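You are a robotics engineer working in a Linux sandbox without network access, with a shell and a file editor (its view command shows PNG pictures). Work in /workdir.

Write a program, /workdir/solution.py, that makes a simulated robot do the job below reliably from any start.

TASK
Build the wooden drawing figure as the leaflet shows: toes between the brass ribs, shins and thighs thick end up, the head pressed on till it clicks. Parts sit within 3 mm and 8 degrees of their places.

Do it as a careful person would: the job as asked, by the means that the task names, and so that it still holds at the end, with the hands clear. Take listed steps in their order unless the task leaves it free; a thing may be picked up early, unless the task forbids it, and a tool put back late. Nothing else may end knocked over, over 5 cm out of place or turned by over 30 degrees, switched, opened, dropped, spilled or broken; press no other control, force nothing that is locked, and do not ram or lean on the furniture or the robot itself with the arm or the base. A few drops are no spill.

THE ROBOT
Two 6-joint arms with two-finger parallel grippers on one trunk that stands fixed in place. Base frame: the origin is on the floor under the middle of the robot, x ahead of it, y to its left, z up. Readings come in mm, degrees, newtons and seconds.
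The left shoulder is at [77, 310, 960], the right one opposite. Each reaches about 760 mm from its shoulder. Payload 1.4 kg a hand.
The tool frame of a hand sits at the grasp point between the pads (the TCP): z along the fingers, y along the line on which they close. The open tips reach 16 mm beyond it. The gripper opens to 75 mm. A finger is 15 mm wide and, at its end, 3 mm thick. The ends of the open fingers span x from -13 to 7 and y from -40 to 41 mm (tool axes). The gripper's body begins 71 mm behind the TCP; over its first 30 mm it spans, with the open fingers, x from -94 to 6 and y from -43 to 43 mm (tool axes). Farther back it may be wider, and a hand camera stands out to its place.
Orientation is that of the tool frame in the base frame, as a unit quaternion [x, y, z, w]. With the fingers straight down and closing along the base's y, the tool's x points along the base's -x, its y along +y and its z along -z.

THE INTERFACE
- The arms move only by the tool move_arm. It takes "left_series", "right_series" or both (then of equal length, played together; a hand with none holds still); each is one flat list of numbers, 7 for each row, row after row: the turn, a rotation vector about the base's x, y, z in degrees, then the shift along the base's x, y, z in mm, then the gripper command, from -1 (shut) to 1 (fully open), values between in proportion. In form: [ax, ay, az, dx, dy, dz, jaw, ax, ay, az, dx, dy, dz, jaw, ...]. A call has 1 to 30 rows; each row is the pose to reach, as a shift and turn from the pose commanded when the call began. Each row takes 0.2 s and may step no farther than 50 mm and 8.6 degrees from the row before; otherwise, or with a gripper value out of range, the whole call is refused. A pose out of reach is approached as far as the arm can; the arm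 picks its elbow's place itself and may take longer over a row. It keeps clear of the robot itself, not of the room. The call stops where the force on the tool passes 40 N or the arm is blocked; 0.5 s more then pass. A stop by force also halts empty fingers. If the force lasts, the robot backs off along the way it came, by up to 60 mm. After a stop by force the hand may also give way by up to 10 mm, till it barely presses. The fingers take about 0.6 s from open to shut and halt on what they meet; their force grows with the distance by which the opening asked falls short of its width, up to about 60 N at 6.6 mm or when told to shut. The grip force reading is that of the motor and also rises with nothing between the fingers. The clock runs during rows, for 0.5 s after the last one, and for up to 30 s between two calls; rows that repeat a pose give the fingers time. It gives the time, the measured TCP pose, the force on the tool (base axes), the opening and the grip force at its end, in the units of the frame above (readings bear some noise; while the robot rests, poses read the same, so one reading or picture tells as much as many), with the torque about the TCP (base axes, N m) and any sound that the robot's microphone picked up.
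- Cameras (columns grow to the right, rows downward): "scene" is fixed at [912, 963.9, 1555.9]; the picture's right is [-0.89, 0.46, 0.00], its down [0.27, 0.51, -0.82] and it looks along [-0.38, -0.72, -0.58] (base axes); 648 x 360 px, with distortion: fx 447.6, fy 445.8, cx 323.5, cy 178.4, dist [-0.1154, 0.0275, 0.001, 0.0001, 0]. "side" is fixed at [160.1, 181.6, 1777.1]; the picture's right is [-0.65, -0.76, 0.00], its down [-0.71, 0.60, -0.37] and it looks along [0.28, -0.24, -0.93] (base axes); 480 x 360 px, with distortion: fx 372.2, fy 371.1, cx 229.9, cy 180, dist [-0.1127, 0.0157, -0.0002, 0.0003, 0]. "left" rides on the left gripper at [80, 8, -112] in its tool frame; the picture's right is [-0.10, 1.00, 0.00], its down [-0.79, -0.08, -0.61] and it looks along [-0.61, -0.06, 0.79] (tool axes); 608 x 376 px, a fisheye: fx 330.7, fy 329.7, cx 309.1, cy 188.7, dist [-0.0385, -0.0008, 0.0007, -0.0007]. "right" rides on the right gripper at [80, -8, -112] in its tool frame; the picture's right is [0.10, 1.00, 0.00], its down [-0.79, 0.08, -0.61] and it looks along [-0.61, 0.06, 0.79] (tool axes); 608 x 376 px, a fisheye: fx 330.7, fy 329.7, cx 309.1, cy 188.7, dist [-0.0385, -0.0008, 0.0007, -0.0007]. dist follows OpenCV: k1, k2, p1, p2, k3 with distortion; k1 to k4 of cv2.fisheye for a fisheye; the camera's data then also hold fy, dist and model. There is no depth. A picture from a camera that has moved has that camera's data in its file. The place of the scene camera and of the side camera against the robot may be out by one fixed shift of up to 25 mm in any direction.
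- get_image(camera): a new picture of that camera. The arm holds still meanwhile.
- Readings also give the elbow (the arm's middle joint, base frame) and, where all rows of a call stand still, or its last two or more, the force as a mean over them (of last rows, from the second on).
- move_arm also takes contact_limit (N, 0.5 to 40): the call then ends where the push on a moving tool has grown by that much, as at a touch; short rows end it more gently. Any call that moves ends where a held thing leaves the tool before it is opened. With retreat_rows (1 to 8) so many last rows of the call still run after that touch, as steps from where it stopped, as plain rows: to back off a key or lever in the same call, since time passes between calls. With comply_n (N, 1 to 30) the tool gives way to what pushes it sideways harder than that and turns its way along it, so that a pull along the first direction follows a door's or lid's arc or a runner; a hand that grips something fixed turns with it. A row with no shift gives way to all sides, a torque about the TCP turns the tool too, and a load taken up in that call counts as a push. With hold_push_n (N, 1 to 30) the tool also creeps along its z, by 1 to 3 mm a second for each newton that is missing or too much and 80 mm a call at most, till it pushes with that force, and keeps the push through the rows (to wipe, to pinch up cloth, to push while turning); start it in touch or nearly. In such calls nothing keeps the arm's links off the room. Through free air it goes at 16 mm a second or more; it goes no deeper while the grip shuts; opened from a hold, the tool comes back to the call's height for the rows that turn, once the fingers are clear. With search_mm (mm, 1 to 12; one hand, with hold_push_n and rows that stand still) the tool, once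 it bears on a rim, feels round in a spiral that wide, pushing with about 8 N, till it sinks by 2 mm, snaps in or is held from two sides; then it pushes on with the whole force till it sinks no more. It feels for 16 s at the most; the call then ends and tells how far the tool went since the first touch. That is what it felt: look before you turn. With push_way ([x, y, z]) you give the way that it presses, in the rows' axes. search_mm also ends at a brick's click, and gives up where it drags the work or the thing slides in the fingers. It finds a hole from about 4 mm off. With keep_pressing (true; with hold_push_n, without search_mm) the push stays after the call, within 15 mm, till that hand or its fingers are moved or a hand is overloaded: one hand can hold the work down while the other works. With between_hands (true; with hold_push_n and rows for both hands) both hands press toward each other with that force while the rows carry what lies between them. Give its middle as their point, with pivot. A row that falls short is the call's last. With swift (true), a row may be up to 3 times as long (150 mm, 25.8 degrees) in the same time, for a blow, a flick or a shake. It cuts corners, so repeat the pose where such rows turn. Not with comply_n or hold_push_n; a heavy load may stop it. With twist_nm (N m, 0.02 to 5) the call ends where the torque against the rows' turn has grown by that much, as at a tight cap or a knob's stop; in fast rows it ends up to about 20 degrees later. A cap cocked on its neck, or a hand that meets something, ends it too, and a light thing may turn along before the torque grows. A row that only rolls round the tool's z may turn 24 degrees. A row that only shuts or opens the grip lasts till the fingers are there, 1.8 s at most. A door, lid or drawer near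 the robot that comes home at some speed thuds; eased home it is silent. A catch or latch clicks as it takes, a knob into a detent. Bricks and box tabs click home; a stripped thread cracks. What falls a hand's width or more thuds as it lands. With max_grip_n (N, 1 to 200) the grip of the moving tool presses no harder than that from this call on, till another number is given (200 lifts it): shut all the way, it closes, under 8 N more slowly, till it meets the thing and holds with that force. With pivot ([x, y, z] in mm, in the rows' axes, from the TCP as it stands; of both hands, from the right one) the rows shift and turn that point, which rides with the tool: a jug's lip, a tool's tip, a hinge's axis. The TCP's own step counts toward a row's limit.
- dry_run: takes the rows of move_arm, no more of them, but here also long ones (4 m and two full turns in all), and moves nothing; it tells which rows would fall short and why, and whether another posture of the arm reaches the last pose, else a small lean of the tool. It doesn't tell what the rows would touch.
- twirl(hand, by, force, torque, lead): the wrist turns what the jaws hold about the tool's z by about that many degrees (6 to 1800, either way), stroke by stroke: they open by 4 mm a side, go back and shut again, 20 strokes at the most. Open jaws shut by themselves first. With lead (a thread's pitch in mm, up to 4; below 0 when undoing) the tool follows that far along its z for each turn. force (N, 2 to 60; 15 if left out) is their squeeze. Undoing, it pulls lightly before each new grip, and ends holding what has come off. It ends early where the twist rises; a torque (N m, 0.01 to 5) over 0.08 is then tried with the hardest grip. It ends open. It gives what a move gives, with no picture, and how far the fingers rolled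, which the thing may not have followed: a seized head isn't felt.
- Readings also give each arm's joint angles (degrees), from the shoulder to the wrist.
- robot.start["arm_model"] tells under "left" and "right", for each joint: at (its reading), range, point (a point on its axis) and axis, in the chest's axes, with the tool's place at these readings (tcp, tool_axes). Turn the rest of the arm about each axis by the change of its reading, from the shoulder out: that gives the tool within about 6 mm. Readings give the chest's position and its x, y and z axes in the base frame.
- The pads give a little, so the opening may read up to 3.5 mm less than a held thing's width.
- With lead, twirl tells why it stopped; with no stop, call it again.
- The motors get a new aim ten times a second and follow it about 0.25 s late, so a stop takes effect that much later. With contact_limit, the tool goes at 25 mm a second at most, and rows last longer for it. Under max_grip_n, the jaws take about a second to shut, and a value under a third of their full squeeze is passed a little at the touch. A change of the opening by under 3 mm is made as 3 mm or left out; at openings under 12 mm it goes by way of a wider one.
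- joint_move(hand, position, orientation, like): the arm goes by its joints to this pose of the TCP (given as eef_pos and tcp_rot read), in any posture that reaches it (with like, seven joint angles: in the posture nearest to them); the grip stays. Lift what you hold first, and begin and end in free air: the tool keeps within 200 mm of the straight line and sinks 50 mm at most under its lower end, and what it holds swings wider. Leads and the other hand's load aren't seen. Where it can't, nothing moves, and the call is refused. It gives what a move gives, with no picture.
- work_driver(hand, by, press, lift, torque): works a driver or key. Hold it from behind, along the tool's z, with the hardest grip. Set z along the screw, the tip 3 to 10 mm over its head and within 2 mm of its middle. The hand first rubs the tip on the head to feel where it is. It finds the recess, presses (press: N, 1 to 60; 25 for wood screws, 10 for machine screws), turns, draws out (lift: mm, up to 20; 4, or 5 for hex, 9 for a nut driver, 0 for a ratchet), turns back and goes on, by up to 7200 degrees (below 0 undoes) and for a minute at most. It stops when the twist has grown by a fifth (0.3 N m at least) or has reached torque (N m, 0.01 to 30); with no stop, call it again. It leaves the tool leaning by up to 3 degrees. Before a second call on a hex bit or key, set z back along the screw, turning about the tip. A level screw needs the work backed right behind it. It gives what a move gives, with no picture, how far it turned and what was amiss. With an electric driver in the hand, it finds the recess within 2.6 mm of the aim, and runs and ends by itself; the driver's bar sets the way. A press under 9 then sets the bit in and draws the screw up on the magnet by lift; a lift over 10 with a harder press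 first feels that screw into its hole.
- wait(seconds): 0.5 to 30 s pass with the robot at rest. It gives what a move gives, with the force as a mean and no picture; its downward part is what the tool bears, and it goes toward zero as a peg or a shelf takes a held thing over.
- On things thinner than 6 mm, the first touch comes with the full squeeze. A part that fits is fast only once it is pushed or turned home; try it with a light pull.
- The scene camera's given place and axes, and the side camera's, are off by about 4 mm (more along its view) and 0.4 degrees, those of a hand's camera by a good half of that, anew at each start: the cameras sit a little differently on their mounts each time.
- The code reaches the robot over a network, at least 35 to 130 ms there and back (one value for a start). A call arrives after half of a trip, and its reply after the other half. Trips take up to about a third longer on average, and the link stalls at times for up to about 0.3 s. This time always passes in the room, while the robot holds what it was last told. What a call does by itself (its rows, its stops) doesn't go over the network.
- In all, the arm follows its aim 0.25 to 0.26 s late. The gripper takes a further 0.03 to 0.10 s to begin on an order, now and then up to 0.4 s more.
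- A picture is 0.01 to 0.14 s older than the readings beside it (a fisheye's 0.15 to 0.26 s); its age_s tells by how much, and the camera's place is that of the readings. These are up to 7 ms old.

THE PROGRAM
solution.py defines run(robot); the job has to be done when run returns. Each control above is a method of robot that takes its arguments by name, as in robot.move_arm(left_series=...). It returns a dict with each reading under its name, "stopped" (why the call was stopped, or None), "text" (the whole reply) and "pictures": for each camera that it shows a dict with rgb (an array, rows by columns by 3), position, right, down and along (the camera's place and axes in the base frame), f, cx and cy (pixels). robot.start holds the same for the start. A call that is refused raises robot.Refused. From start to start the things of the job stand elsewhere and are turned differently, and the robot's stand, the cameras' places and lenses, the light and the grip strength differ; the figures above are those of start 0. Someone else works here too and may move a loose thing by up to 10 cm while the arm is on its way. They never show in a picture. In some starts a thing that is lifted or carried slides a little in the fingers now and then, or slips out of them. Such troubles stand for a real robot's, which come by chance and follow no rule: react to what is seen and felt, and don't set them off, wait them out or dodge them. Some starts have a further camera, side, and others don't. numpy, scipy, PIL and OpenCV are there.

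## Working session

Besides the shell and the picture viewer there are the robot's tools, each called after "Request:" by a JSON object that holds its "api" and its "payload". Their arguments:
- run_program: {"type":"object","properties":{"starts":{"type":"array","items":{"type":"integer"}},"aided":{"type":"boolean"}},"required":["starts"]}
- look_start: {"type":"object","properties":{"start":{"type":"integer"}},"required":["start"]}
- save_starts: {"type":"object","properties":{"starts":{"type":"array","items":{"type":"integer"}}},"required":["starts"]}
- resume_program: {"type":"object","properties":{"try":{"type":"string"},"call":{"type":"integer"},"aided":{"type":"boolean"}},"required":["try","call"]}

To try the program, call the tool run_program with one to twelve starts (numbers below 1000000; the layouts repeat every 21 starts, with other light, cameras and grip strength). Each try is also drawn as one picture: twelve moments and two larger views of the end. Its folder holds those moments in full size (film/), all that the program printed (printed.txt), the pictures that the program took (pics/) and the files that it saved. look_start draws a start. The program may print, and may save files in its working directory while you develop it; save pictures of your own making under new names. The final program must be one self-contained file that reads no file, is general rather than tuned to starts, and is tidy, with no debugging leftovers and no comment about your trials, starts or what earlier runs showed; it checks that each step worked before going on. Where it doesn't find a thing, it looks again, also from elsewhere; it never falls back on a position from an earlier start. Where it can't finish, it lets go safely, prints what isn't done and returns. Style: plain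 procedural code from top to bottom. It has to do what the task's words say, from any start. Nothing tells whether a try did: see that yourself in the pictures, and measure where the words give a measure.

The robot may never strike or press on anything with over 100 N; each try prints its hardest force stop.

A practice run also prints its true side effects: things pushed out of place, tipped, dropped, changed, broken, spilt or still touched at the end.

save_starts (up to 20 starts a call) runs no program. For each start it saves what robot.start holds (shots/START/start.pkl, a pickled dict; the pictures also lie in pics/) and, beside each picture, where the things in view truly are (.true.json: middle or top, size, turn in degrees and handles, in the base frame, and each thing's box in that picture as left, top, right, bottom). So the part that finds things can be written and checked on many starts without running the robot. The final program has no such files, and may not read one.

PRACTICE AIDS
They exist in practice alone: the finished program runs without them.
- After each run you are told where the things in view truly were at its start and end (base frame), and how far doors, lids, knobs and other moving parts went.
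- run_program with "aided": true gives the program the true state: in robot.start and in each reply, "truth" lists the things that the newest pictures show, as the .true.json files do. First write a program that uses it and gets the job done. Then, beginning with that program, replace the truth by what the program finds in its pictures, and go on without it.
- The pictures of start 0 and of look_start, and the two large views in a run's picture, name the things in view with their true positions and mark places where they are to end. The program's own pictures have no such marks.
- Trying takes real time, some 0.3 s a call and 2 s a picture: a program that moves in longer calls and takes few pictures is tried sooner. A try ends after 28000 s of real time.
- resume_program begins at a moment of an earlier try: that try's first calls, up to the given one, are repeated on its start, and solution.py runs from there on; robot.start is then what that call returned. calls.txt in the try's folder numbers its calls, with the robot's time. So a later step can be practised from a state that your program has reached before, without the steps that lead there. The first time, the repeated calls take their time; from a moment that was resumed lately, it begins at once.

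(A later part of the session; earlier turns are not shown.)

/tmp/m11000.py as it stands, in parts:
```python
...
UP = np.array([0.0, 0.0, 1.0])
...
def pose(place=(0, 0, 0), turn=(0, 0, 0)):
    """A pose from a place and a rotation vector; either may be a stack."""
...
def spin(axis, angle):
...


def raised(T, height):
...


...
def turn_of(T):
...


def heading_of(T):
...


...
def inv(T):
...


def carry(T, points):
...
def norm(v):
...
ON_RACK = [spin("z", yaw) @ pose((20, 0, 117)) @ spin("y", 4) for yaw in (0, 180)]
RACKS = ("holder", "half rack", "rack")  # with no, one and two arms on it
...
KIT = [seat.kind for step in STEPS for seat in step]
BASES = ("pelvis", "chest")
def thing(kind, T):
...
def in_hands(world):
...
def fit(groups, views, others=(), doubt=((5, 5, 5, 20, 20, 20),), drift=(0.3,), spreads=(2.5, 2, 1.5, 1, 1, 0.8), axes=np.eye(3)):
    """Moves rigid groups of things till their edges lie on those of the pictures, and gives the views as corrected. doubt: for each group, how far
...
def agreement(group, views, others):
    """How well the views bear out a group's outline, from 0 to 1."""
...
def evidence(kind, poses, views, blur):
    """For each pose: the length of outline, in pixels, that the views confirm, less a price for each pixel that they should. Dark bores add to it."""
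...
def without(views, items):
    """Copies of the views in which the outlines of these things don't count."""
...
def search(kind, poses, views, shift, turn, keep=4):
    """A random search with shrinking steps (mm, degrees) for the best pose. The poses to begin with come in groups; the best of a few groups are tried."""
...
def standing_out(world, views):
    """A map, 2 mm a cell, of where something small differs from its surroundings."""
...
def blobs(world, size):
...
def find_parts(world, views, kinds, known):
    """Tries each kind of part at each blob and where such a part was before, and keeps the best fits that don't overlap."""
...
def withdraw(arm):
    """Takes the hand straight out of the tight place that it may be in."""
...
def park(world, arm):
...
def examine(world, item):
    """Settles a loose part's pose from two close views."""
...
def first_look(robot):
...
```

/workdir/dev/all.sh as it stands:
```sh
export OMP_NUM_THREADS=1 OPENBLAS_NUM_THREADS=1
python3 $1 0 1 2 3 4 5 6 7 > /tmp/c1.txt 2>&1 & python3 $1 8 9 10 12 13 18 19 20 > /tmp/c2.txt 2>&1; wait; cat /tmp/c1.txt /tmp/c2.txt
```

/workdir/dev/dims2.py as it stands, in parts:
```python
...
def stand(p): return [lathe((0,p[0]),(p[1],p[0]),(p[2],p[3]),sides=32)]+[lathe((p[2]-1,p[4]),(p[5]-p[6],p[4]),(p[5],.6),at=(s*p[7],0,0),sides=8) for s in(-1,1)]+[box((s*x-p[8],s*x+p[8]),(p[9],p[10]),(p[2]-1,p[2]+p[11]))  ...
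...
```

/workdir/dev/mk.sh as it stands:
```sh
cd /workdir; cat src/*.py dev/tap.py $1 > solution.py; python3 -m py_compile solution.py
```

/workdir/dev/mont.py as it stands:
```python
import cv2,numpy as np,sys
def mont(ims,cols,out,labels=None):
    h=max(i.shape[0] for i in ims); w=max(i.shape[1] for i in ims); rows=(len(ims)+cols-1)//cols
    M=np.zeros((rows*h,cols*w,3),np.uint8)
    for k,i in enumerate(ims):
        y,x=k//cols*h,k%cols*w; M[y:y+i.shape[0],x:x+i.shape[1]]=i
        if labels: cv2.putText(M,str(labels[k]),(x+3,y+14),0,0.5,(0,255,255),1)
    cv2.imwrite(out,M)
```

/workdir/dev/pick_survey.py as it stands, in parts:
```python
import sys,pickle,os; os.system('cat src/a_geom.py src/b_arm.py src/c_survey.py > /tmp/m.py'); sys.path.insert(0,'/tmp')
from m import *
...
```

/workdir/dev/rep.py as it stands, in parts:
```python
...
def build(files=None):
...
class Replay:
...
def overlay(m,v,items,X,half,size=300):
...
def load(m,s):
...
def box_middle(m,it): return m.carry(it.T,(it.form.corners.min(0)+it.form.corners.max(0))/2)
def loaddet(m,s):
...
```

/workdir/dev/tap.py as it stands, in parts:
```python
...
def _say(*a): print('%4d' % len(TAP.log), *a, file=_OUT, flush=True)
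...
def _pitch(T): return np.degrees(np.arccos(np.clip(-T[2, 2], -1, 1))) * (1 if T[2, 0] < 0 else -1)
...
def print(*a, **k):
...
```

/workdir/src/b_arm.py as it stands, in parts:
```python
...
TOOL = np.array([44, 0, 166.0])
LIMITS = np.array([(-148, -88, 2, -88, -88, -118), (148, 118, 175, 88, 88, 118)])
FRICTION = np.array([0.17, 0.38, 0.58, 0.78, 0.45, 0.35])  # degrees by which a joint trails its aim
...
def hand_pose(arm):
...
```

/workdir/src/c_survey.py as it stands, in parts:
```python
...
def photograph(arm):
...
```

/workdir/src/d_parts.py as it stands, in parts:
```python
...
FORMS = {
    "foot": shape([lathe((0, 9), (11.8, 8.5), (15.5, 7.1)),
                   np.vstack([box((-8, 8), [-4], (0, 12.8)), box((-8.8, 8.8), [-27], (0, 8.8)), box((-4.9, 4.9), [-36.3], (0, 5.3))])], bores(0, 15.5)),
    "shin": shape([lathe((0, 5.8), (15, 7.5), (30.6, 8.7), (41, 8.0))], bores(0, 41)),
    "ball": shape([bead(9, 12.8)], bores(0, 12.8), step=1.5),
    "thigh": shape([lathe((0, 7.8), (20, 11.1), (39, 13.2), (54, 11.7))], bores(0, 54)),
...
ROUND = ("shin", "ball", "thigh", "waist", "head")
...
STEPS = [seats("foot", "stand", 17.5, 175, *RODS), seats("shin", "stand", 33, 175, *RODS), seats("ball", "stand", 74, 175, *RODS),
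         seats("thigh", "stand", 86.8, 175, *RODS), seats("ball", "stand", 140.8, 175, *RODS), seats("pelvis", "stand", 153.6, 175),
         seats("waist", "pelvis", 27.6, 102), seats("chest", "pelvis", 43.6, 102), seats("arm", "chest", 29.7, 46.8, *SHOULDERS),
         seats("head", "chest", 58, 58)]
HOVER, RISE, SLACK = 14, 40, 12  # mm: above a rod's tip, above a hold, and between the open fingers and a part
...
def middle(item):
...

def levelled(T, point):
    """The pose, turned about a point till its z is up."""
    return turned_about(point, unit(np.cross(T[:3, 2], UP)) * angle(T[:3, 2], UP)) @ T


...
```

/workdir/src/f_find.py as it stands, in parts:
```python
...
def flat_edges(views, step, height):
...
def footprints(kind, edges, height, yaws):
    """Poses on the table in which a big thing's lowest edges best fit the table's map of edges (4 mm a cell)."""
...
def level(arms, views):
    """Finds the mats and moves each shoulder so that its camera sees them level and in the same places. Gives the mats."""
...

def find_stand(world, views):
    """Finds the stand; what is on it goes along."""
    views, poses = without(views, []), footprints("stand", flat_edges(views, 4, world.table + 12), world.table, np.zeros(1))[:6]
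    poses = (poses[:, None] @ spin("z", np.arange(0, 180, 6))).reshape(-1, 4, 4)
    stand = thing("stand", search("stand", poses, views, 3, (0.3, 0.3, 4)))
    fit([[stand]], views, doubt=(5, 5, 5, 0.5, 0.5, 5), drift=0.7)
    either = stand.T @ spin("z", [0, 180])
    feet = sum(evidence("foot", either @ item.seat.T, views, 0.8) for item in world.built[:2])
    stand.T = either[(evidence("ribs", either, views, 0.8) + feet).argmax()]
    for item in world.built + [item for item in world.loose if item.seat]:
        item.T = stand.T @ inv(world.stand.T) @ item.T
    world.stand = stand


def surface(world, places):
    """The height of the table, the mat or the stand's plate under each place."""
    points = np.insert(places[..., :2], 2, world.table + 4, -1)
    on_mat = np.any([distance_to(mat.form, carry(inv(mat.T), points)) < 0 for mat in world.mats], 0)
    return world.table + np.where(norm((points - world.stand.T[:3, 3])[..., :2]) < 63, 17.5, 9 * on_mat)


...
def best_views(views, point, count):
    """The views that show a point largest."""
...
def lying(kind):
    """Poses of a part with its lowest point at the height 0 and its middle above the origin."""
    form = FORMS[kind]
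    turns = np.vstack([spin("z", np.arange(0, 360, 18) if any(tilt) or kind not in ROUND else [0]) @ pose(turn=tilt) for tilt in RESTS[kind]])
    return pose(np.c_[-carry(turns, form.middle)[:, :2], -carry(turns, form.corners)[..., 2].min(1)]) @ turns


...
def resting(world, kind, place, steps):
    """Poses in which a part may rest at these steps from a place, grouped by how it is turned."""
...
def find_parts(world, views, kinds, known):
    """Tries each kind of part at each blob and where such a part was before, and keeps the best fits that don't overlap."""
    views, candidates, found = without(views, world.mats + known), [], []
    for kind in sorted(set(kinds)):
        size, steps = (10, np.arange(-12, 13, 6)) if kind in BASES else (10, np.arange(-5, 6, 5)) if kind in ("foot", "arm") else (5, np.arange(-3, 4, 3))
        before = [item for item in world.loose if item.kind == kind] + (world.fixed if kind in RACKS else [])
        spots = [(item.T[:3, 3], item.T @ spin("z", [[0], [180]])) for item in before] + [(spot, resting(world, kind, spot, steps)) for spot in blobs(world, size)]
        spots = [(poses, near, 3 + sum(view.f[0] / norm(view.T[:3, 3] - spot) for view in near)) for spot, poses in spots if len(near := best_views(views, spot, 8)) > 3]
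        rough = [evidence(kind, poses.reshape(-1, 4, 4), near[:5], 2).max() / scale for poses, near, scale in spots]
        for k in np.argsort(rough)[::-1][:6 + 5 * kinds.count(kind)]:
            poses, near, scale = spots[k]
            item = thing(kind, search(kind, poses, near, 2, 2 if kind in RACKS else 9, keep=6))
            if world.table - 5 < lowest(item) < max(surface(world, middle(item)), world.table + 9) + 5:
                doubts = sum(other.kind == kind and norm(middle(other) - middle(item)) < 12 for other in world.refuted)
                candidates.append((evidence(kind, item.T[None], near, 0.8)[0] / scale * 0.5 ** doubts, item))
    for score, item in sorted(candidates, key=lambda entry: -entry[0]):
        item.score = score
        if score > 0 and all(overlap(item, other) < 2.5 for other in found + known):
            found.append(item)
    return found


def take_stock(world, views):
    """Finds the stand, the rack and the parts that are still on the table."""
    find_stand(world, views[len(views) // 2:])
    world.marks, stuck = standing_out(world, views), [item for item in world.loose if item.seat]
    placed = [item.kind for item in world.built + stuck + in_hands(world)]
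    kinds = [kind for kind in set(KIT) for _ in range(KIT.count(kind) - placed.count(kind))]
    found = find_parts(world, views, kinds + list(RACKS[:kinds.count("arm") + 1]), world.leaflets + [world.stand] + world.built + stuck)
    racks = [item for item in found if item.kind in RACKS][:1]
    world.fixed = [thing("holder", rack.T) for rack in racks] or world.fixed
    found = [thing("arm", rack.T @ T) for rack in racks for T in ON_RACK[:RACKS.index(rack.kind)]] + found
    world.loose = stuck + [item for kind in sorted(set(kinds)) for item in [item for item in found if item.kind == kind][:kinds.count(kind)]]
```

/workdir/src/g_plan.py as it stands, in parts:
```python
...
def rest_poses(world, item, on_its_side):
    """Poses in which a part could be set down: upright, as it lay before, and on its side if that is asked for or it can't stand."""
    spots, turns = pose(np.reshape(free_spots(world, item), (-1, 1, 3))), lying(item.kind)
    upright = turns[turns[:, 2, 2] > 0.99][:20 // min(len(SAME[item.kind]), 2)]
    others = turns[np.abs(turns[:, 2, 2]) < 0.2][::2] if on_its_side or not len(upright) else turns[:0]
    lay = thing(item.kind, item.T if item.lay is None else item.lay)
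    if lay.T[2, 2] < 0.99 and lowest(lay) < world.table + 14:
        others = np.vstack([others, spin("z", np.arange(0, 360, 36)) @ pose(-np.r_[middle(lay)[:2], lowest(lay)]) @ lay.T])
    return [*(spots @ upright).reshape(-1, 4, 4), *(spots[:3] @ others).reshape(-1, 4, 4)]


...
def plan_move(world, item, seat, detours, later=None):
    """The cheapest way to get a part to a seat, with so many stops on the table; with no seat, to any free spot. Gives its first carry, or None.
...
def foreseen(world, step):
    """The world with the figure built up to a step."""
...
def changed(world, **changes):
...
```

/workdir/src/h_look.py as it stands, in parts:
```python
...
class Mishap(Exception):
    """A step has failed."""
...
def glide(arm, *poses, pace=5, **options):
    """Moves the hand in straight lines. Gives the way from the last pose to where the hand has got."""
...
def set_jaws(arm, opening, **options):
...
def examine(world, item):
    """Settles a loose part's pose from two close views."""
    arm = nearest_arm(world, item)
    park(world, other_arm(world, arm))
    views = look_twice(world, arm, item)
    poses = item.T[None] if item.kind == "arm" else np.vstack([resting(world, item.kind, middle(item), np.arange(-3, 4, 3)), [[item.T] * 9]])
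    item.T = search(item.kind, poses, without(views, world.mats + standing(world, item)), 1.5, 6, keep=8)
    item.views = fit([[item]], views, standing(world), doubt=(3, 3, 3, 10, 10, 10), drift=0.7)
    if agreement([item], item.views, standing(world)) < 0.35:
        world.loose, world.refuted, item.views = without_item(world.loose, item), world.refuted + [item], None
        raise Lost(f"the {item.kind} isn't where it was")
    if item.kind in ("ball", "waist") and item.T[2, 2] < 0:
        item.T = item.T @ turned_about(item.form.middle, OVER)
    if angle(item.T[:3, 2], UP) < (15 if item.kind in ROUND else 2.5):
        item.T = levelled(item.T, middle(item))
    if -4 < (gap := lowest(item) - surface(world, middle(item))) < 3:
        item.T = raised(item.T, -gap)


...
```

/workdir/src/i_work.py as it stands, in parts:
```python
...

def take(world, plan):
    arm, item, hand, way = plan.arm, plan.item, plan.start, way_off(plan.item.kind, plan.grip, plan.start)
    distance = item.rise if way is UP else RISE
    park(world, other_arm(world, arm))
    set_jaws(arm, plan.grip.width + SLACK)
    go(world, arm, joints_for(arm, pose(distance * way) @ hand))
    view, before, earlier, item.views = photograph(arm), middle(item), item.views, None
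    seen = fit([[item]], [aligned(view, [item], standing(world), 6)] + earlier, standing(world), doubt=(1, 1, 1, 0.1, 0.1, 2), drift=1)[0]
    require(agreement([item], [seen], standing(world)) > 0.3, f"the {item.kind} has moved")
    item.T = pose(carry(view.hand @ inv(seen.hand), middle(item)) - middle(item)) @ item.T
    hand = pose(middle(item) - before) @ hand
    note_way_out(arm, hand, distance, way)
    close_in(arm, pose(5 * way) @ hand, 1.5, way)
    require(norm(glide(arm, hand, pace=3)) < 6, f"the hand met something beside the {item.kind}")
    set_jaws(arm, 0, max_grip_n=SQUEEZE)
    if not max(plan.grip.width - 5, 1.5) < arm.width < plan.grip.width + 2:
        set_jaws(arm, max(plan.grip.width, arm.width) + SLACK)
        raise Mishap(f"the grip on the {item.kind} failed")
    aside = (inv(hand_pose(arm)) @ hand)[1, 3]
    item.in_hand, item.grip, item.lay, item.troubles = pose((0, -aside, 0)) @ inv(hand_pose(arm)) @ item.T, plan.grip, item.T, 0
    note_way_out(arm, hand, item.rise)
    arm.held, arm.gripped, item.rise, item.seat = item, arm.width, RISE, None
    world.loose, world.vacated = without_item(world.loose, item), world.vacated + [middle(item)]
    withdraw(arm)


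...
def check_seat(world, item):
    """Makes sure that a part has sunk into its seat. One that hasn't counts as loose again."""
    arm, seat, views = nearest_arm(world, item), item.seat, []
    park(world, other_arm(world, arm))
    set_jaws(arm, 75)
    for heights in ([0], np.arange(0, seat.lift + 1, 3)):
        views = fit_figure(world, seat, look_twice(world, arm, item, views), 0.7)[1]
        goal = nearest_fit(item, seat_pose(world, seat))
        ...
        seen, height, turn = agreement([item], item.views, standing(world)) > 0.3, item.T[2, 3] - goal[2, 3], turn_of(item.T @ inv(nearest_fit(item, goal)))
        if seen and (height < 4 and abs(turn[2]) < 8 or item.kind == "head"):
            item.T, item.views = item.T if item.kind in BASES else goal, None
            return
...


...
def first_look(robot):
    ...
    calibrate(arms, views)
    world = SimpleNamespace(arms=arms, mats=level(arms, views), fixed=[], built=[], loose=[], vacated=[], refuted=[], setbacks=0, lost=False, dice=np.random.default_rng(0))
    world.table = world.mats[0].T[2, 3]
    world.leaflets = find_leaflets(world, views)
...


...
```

View /tmp/v.png

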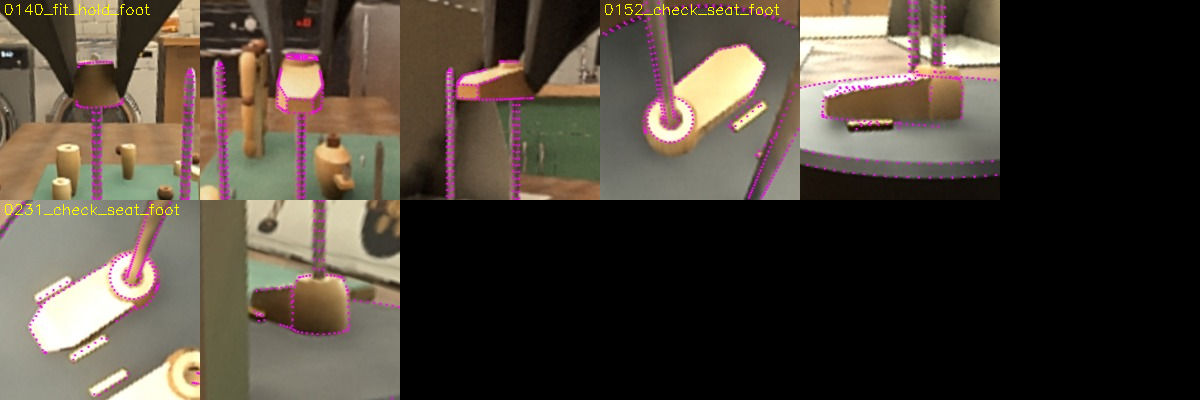

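```bash
cd /workdir; cp -r src /tmp/src_v4; python3 - <<'E'
import re
def sub(f,a,b,n=1):
    s=open(f).read(); assert s.count(a)>=1,(f,a); open(f,'w').write(s.replace(a,b) if n==0 else s.replace(a,b,n))
sub('src/b_arm.py','(-148, -88, 2,','(-148, -45, 2,')
sub('src/h_look.py','''    poses = item.T[None] if item.kind == "arm" else np.vstack([resting(world, item.kind, middle(item), np.arange(-3, 4, 3)), [[item.T] * 9]])
''','''    poses = item.T[None] if on_pin(item) else np.insert(resting(world, item.kind, middle(item), np.arange(-3, 4, 3)), 0, item.T, 0)
''')
sub('src/d_parts.py','''def levelled(T, point):''','''def on_pin(item):
    return item.seat is not None or item.kind == "arm" and item.T[2, 2] > 0.9


def levelled(T, point):''')
sub('src/i_work.py','''def take(world, plan):''','''def draw_off(arm, item):
    """Sets a gripped part straight on its pin or rod and draws it off in short steps. Tells whether it came; where it binds, it is let down again."""
    hand = hand_pose(arm)
    straight = levelled(item.T, carry(item.T, 7 * UP)) @ inv(item.T) @ hand
    glide(arm, raised(straight, 1.5), pace=3)
    for height in np.arange(10, item.rise, 10):
        if glide(arm, raised(straight, height), pace=3)[2] < -7:
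            glide(arm, hand, pace=3)
            return False
    return True


def take(world, plan):''')
sub('src/i_work.py','''    if not max(plan.grip.width - 5, 1.5) < arm.width < plan.grip.width + 2:
        set_jaws(arm, max(plan.grip.width, arm.width) + SLACK)
        raise Mishap(f"the grip on the {item.kind} failed")
    aside = (inv(hand_pose(arm)) @ hand)[1, 3]
    item.in_hand, item.grip, item.lay, item.troubles = pose((0, -aside, 0)) @ inv(hand_pose(arm)) @ item.T, plan.grip, item.T, 0
''','''    in_hand = pose((0, -(inv(hand_pose(arm)) @ hand)[1, 3], 0)) @ inv(hand_pose(arm)) @ item.T
    if not max(plan.grip.width - 5, 1.5) < arm.width < plan.grip.width + 2 or on_pin(item) and not draw_off(arm, item):
        set_jaws(arm, max(plan.grip.width, arm.width) + SLACK)
        raise Mishap(f"the {item.kind} can't be lifted with this grip")
    item.in_hand, item.grip, item.lay, item.troubles = in_hand, plan.grip, item.T, 0
''')
sub('src/i_work.py','''        if seen and (height < 4 and abs(turn[2]) < 8 or item.kind == "head"):''','''        straight = item.kind in ROUND or abs(turn[2]) < 8 and norm(turn[:2]) < (9 if item.kind == "arm" else 4.5)
        if seen and (height < 4 and straight or item.kind == "head"):''')
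sub('src/f_find.py','''    either = stand.T @ spin("z", [0, 180])
    feet = sum(evidence("foot", either @ item.seat.T, views, 0.8) for item in world.built[:2])
    stand.T = either[(evidence("ribs", either, views, 0.8) + feet).argmax()]
    for item in world.built + [item for item in world.loose if item.seat]:
        item.T = stand.T @ inv(world.stand.T) @ item.T
    world.stand = stand
''','''    turned = stand.T @ spin("z", np.arange(0, 360, 3 if world.built else 180))
    riders = [(item, inv(world.stand.T) @ item.T) for item in world.built + world.loose if item.seat]
    scores = evidence("ribs", turned, views, 0.8) + sum(evidence(item.kind, turned @ T, views, 0.8) for item, T in riders)
    stand.T = turned[scores.argmax()]
    for item, T in riders:
        item.T = stand.T @ T
    fit([[stand] + [item for item, _ in riders]], views, doubt=(3, 3, 3, 0.5, 0.5, 3), drift=0.7)
    world.stand = stand
''')
E
cat >> dev/rep.py <<'E'

def snapshot(m,run,n):
    d=glob.glob(f'runs/{run}')[0]; w=pickle.load(open(f'{d}/w{n:04d}.pkl','rb'))
    for it in w.mats + w.leaflets + w.fixed + [w.stand] + w.built + w.loose + w.refuted + [a.held for a in w.arms if a.held]: it.form = m.FORMS[it.kind]
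    for it in w.built + w.loose: it.seat = it.seat and m.STEPS[it.seat[0]][it.seat[1]]
    w.marks = np.float32(w.marks); return w
def views_between(m,run,w,a,b):
    R=Replay(run); out=[]; k=0
    for i,(name,kw,r) in enumerate(R.log):
        if name=='get_image':
            if a<=i<=b:
                arm=w.arms[kw['camera']=='right']; arm.robot=R; keep=(arm.read,arm.width); R.i,R.np=i-2,k; out.append(m.photograph(arm)); out[-1].call=i; arm.read,arm.width=keep
            k+=1
    return out
E
cat > dev/t1.py <<'E'
from rep import *
m=build()
run,n,a,b=sys.argv[1],*map(int,sys.argv[2:5])
w=snapshot(m,run,n); w.refuted=[]; V=views_between(m,run,w,a,b); t=time.time()
w.loose=[]
m.take_stock(w,V); print(len(V),'%.0fs'%(time.time()-t),w.stand.T[:3,3],m.heading_of(w.stand.T))
for it in w.loose: print(it.kind,m.middle(it),box_middle(m,it),it.T[:3,2],round(getattr(it,'score',0),1))
for it in w.fixed: print(it.kind,it.T[:3,3])
ims=[overlay(m,v,[(it.form,it.T)],m.middle(it),90,200) for it in w.loose for v in m.best_views(V,m.middle(it),3)]
mont(ims,3,'/tmp/v.png')
E
python3 dev/t1.py 029_start5 1029 957 1030 & python3 dev/t1.py 029_start7 1083 995 1084; wait
```

```text
22 5s [449.37 -59.9  728.82] -89.0140919407142
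head [547.25  18.05 738.89] [547.25  18.05 738.89] [0.55 0.81 0.21] 14.0
holder [ 633.9  -187.29  733.31]
27 10s [542.1  -18.37 722.02] -82.41613682306573
arm [538.81 821.25 810.41] [539.65 827.42 790.44] [ 0.01 -0.06  1.  ] 0
arm [553.71 887.65 809.46] [551.72 881.16 789.66] [0.04 0.08 1.  ] 0
head [673.48 368.07 737.88] [673.48 368.07 737.88] [-0.12 -0.99  0.12] 5.2
holder [543.6  853.72 717.87]
```

```bash
cd /workdir; cat > dev/t2.py <<'E'
from rep import *
m=build()
run='029_start7'
w=snapshot(m,run,972); w.refuted=[]; V=views_between(m,run,w,995,1084); t=time.time()
G=[w.stand]+w.built
print('agree',m.agreement(G,V,[]),[round(100*m.agreement(G,[v],[])) for v in V])
for d in (3,6,10,20):
    G2=[m.thing(i.kind,m.pose((d,0,0))@i.T) for i in G]; print(d,m.agreement(G2,V,[]))
views=m.without(V[len(V)//2:],[]); turned=w.stand.T@m.spin('z',np.arange(-15,16,3))
print(m.evidence('ribs',turned,views,.8).round())
for it in w.built: print(it.kind,m.evidence(it.kind,turned@m.inv(w.stand.T)@it.T,views,.8).round())
w.loose=[]; w.marks=m.standing_out(w,V)
F=m.find_parts(w,V,['arm','arm'],w.leaflets+G)
for it in F[:6]: print(it.kind,m.middle(it),box_middle(m,it),it.T[:3,2],round(it.score,1))
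print(m.FORMS['arm'].middle); B=m.blobs(w,10); print(B[:25].round())
X=[np.array([501,-198,730.]),np.array([689,391,735.])]
ims=[overlay(m,v,[(it.form,it.T) for it in F[:4]],x,90,250) for x in X for v in m.best_views(V,x,4)]
mont(ims,4,'/tmp/v.png')
E
python3 dev/t2.py
```

```text
agree 0.39058376604946554 [29, 40, 35, 48, 43, 44, 46, 34, 22, 40, 35, 6, 24, 25, 47, 50, 46, 50, 45, 40, 28, 46, 37, 0, 0, 43, 45]
3 0.3543098298818712
6 0.261299550871451
10 0.17505984109810244
20 0.12587149421033086
[-36. -23.  -5.   5.   2.  -3.  -8. -26. -35. -46. -54.]
foot [-149. -152. -143. -119.  -93.  -73.  -41.   -8.    8.   -8.  -34.]
foot [-56. -41. -34. -25. -21. -25. -23. -10.   1.   3. -23.]
shin [-43. -18.   4.  21.  29.  25.  18.  12.  -1. -10. -18.]
shin [-107.  -78.  -48.  -30.  -11.    0.   10.   20.   25.   20.    9.]
ball [-62. -54. -43. -36. -28. -25. -25. -28. -30. -33. -36.]
ball [-90. -80. -75. -61. -58. -46. -45. -45. -46. -48. -52.]
thigh [-62. -58. -59. -49. -36. -25. -20. -28. -18. -18. -13.]
thigh [-102.  -82.  -58.  -32.  -15.   -4.    1.    7.    7.    1.   -8.]
ball [-62. -62. -65. -61. -70. -68. -78. -83. -74. -62. -61.]
ball [-34. -28. -34. -29. -27. -28. -21. -28. -30. -34. -38.]
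pelvis [-468. -446. -416. -405. -406. -393. -383. -387. -384. -385. -405.]
waist [-92. -95. -98. -95. -94. -92. -88. -76. -75. -76. -73.]
chest [-142.  -84.  -52.   80.  199.  293.  184.   99.   10.  -32.  -80.]
arm [459.38  56.43 733.36] [438.5   55.1  732.99] [ 0.98 -0.17 -0.05] 10.2
arm [383.13 167.22 732.75] [393.91 185.15 732.65] [-0.3  -0.95 -0.06] 9.4
arm [684.69 415.43 729.82] [687.22 394.66 729.51] [ 0.12  0.99 -0.03] 7.9
arm [419.83 311.49 732.93] [421.21 290.64 731.79] [0.18 0.98 0.04] 4.1
arm [ 501.44 -162.6   733.62] [ 505.64 -183.05  732.19] [0.04 1.   0.07] 2.7
arm [657.13 163.79 742.83] [649.31 144.66 746.05] [ 0.15  0.99 -0.08] 1.0
[ 15.73   0.   -23.85]
[[ 370.   98.  720.]
 [ 500. -156.  720.]
 [ 426.  316.  720.]
 [ 684.  418.  720.]
 [ 478. -216.  729.]
 [ 664.  360.  720.]
 [ 380.  172.  720.]
 [ 656.  156.  720.]
 [ 658.  292.  720.]
 [ 506.  812.  720.]
 [ 734. -496.  720.]
 [ 656.  222.  720.]
 [ 594.   48.  720.]
 [ 632.  324.  729.]
 [ 304.  430.  720.]
 [ 508.  850.  720.]
 [ 306.  372.  720.]
 [ 544.  850.  720.]
 [ 640.   88.  729.]
 [ 456.   64.  720.]
 [ 672. -208.  720.]
 [ 494.   56.  720.]
 [ 310. -104.  720.]
 [ 302.  570.  720.]
 [ 674. -398.  720.]]
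```

View /tmp/v.png

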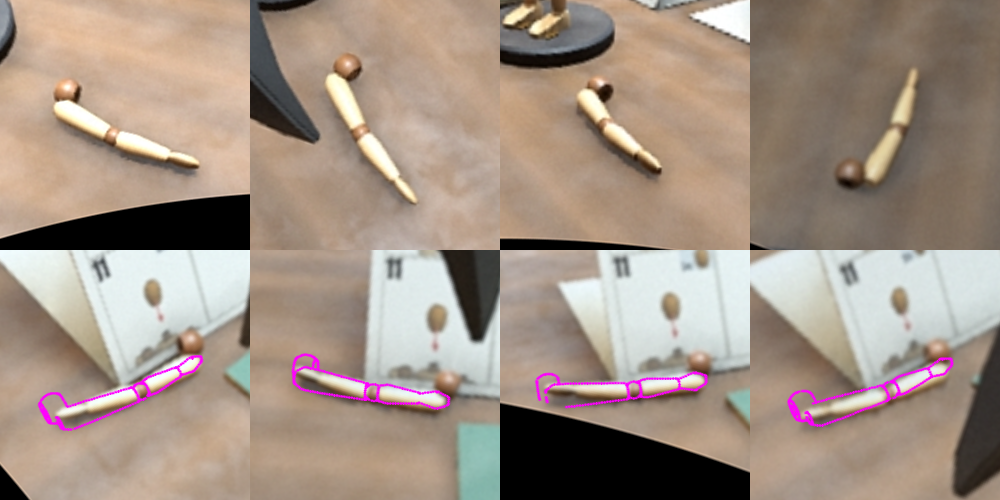

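```bash
cd /workdir; cat > dev/ed.py <<'E'
def sub(f,a,b,n=1):
    f='/workdir/src/'+f if '/' not in f else f
    s=open(f).read(); assert s.count(a)>=1,(f,a); open(f,'w').write(s.replace(a,b) if n==0 else s.replace(a,b,n))
def between(f,a,b,new):
    f='/workdir/src/'+f if '/' not in f else f
    s=open(f).read(); i=s.index(a); j=s.index(b,i+1) if b else len(s); open(f,'w').write(s[:i]+new+s[j:])
E
python3 - <<'E'
import sys; sys.path.insert(0,'dev')
from ed import *
between('f_find.py','def find_stand','def surface','''def find_stand(world, views):
    """Finds the stand; what is on it goes along. It counts as moved only where it clearly fits better."""
    views, poses = without(views, []), footprints("stand", flat_edges(views, 4, world.table + 12), world.table, np.zeros(1))[:6]
    poses = (poses[:, None] @ spin("z", np.arange(0, 180, 6))).reshape(-1, 4, 4)
    stand, group = thing("stand", search("stand", poses, views, 3, (0.3, 0.3, 4))), [world.stand] + [item for item in world.built + world.loose if item.seat]
    fit([[stand]], views, doubt=(5, 5, 5, 0.5, 0.5, 5), drift=0.7)
    changes = stand.T @ spin("z", np.arange(0, 360, 3 if world.built else 180)) @ inv(world.stand.T)
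    scores = evidence("ribs", changes @ world.stand.T, views, 0.8) + sum(evidence(item.kind, changes @ item.T, views, 0.8) for item in group[1:])
    moved = [thing(item.kind, changes[scores.argmax()] @ item.T) for item in group]
    fit([moved], views, doubt=(3, 3, 3, 0.5, 0.5, 3), drift=0.7)
    if agreement(moved, views, []) > 1.15 * agreement(group, views, []):
        for item, found in zip(group, moved):
            item.T = found.T


''')
sub('f_find.py','''    turns = np.vstack([spin("z", np.arange(0, 360, 18) if any(tilt)''','''    yaws = np.arange(0, 360, 6 if kind == "arm" else 18)
    turns = np.vstack([spin("z", yaws if any(tilt)''')
sub('f_find.py','''        size, steps = (10, np.arange(-12, 13, 6)) if kind in BASES else (10, np.arange(-5, 6, 5)) if kind in ("foot", "arm") else (5, np.arange(-3, 4, 3))
''','''        size, reach, step = (10, 15, 5) if kind == "arm" else (10, 12, 6) if kind in BASES else (10, 5, 5) if kind == "foot" else (5, 3, 3)
        steps = np.arange(-reach, reach + 1, step)
''')
between('f_find.py','def take_stock',None,'''def take_stock(world, views):
    """Finds the stand, the rack and the parts that are still on the table."""
    find_stand(world, views[len(views) // 2:])
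    world.marks, stuck = standing_out(world, views), [item for item in world.loose if item.seat]
    placed, known = [item.kind for item in world.built + stuck + in_hands(world)], world.leaflets + [world.stand] + world.built + stuck
    kinds = [kind for kind in set(KIT) for _ in range(KIT.count(kind) - placed.count(kind))]
    found = find_parts(world, views, [kind for kind in kinds if kind != "arm"] + list(RACKS[:kinds.count("arm") + 1]), known)
    racks = [item for item in found if item.kind in RACKS][:1]
    world.fixed = [thing("holder", rack.T) for rack in racks] or world.fixed
    arms = [thing("arm", rack.T @ T) for rack in racks for T in ON_RACK[:RACKS.index(rack.kind)]]
    found = arms + found + find_parts(world, views, ["arm"] * (kinds.count("arm") - len(arms)), known + world.fixed + arms)
    world.loose = stuck + [item for kind in sorted(set(kinds)) for item in [item for item in found if item.kind == kind][:kinds.count(kind)]]
''')
sub('i_work.py','''    world = SimpleNamespace(arms=arms, mats=level(arms, views), fixed=[], built=[], loose=[], vacated=[], refuted=[], setbacks=0, lost=False, dice=np.random.default_rng(0))
''','''    world = SimpleNamespace(arms=arms, mats=level(arms, views), stand=thing("stand", np.eye(4)), fixed=[], built=[], loose=[], vacated=[], refuted=[],
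                            setbacks=0, lost=False, dice=np.random.default_rng(0))
''')
sub('g_plan.py','''[::2] if on_its_side''','''[::2 + 2 * (item.kind == "arm")] if on_its_side''')
E
python3 dev/t2.py | tail -n 33 | head -n 7; cat dev/det2.py
```

```text
chest [-142.  -84.  -52.   80.  199.  293.  184.   99.   10.  -32.  -80.]
arm [ 499.45 -176.44  730.52] [ 503.78 -196.86  731.98] [ 0.03  1.   -0.03] 17.1
arm [458.59  68.03 733.01] [441.26  79.62 734.89] [ 0.94 -0.34 -0.09] 8.1
arm [684.69 415.43 729.82] [687.22 394.66 729.51] [ 0.12  0.99 -0.03] 7.9
arm [394.78 190.2  730.46] [395.59 169.37 732.21] [ 0.2   0.98 -0.04] 7.8
arm [419.54 308.69 742.2 ] [420.17 287.8  743.2 ] [ 0.21  0.97 -0.09] 5.4
arm [658.06 166.51 742.17] [650.74 147.52 747.02] [ 0.15  0.98 -0.12] 2.1
from rep import *
from types import SimpleNamespace as NS
m=build(); fp=m.find_parts; ALL=[]
def keep(*a):
    r=fp(*a); ALL[:]=r; return r
m.find_parts=keep
for s in map(int,sys.argv[1:]):
    arms,views,w,C,TT=loaddet(m,s); t=time.time()
    w.arms=arms; w.fixed=[]; w.built=[]; w.loose=[]; w.vacated=[]; w.refuted=[]; w.setbacks=0; w.dice=np.random.default_rng(0)
    for a in arms: a.held=None
    m.take_stock(w,views); line=''
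    for it in w.loose:
        x=min(TT,key=lambda x:m.norm((x.c-box_middle(m,it))[:2])); d=m.norm((x.c-box_middle(m,it))[:2]); tilt=m.angle(it.T[:3,2],m.UP)
        if it.kind in('ball','waist'): tilt=min(tilt,180-tilt)
        if it.kind=='head': line+=f' head{it.score:.0f}'
        elif d>7 or x.kind!=it.kind: line+=f' !!{it.kind}{getattr(it,"score",0):.0f}({x.kind} {d:.0f})'
        elif abs(tilt-min(x.tilt,180-x.tilt if it.kind in('ball','waist') else 999))>15: line+=f' {it.kind}(T{tilt:.0f}/{x.tilt})'
    used=[id(i) for i in w.loose]
    print(s,'t%.0f'%(time.time()-t),len(w.loose),'min %.0f'%min(getattr(i,'score',99) for i in w.loose),line,'| others',[(i.kind,round(i.score)) for i in ALL if id(i) not in used][:4],'spots',[len(m.free_spots(w,i)) for i in w.loose if i.kind in('arm','head')][1:],flush=True)
    pickle.dump(w.marks,open(f'dev/marks{s}.pkl','wb'))
```

View /tmp/v.png

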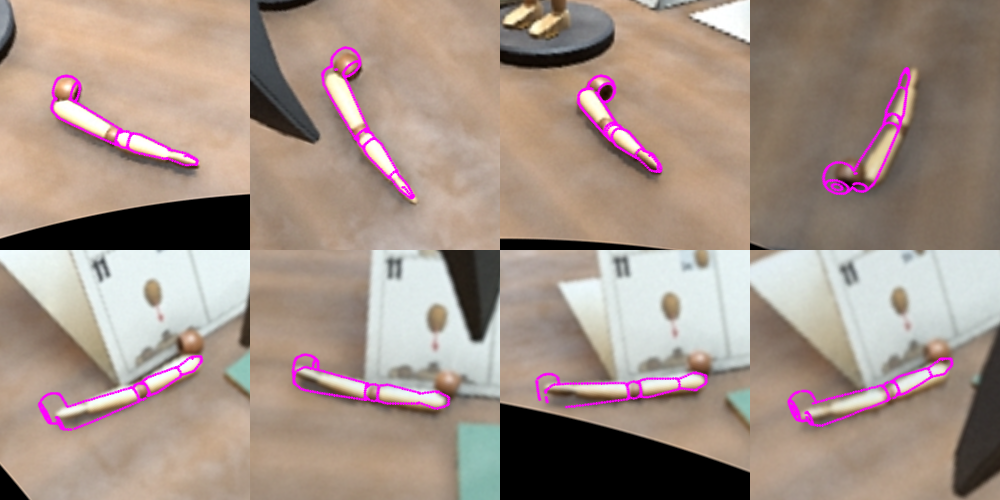

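```bash
cd /workdir; cat > dev/x2.py <<'E'

STRAIGHT = True
def draw_off(arm, item):
    hand = hand_pose(arm)
    straight = levelled(item.T, carry(item.T, 7 * UP)) @ inv(item.T) @ hand if STRAIGHT else hand
    m0 = glide(arm, raised(straight, 1.5), pace=3)
    m = glide(arm, raised(straight, 10), pace=3)
    e = turn_of(hand_pose(arm) @ inv(straight)); f = np.array(arm.reply[arm.name + "_force"])
    m2 = glide(arm, hand, pace=3)
    _say('RESULT', STRAIGHT, 'pitch %.0f' % _pitch(hand), 'width %.1f' % arm.width, m0, m, e, f, m2)
    return False
def _run(robot):
    global STRAIGHT
    world = first_look(robot); later = foreseen(world, STEPS[8])
    for n in range(12):
        item = [i for i in world.loose if i.kind == "arm"][n // 2 % 2]
        STRAIGHT = n % 2 == 0
        try:
            if STRAIGHT:
                world.setbacks = 0; examine(world, item)
                world.setbacks = (n // 4) * 4
                w2 = changed(world, loose=[i for i in world.loose if i.kind in ("arm", "head")]) if False else world
                plans = [p for s in STEPS[8] if (p := plan_move(w2, item, s, 0, changed(later, setbacks=world.setbacks)))]
                plan = min(plans, key=lambda p: p.cost) if plans else plan_move(world, item, None, 0)
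                world.setbacks = 0
            else:
                old = item.T; examine(world, item); plan.start = pose(item.T[:3, 3] - old[:3, 3]) @ plan.start
            take(world, plan)
        except Mishap as t:
            _say(t)
            for a in world.arms: withdraw(a)
    for a in world.arms: park(world, a)
E
sh dev/mk.sh dev/x2.py; cat > dev/t3.py <<'E'
from rep import *
m=build(); ev=m.evidence
def spy(kind,P,*a):
    r=ev(kind,P,*a)
    if kind=='ribs': print(s,r.round(),end=' ')
    return r
m.evidence=spy
for s in map(int,sys.argv[1:]):
    arms,views,w,C,TT=loaddet(m,s); w.built=[]; w.loose=[]; w.stand=m.thing('stand',np.eye(4)); m.find_stand(w,views[14:]); x=[t for t in TT if t.kind=='stand'][0]
    print((w.stand.T-x.T)[:3,3],round(m.heading_of(w.stand.T@m.inv(x.T)),1))
E
sh dev/all.sh dev/t3.py
```

```text
0 [  29. -182.] [-0.26 -0.67  1.27] 0.3
1 [-163.   22.] [-0.44 -0.19  1.37] 0.2
2 [  26. -201.] [-0.6   0.06  1.66] 0.2
3 [-92.  16.] [0.36 0.01 1.32] -0.5
4 [-232.   89.] [-0.05 -0.57  1.77] 0.2
5 [-183.   50.] [ 87.92 -26.88   1.1 ] -0.6
6 [-177.   48.] [-0.99  0.11  1.52] 0.1
7 [-163.   28.] [ 0.21 -0.15  1.23] -0.1
8 [  75. -169.] [ 0.02 -1.04  1.39] -0.0
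9 [-176.  -39.] [56.25  0.06  1.5 ] 1.2
10 [   6. -155.] [ 0.21 -0.11  0.87] 0.4
12 [   9. -177.] [-0.6  -0.09  1.49] -0.6
13 [-248.   32.] [-0.31 -0.39  0.93] 0.6
18 [  -3. -243.] [ 1.33  4.06 -3.39] 0.9
19 [-121.   29.] [-0.2   0.02  1.7 ] 3.1
20 [-171.   75.] [ 0.38 -0.28  1.07] -0.3
```

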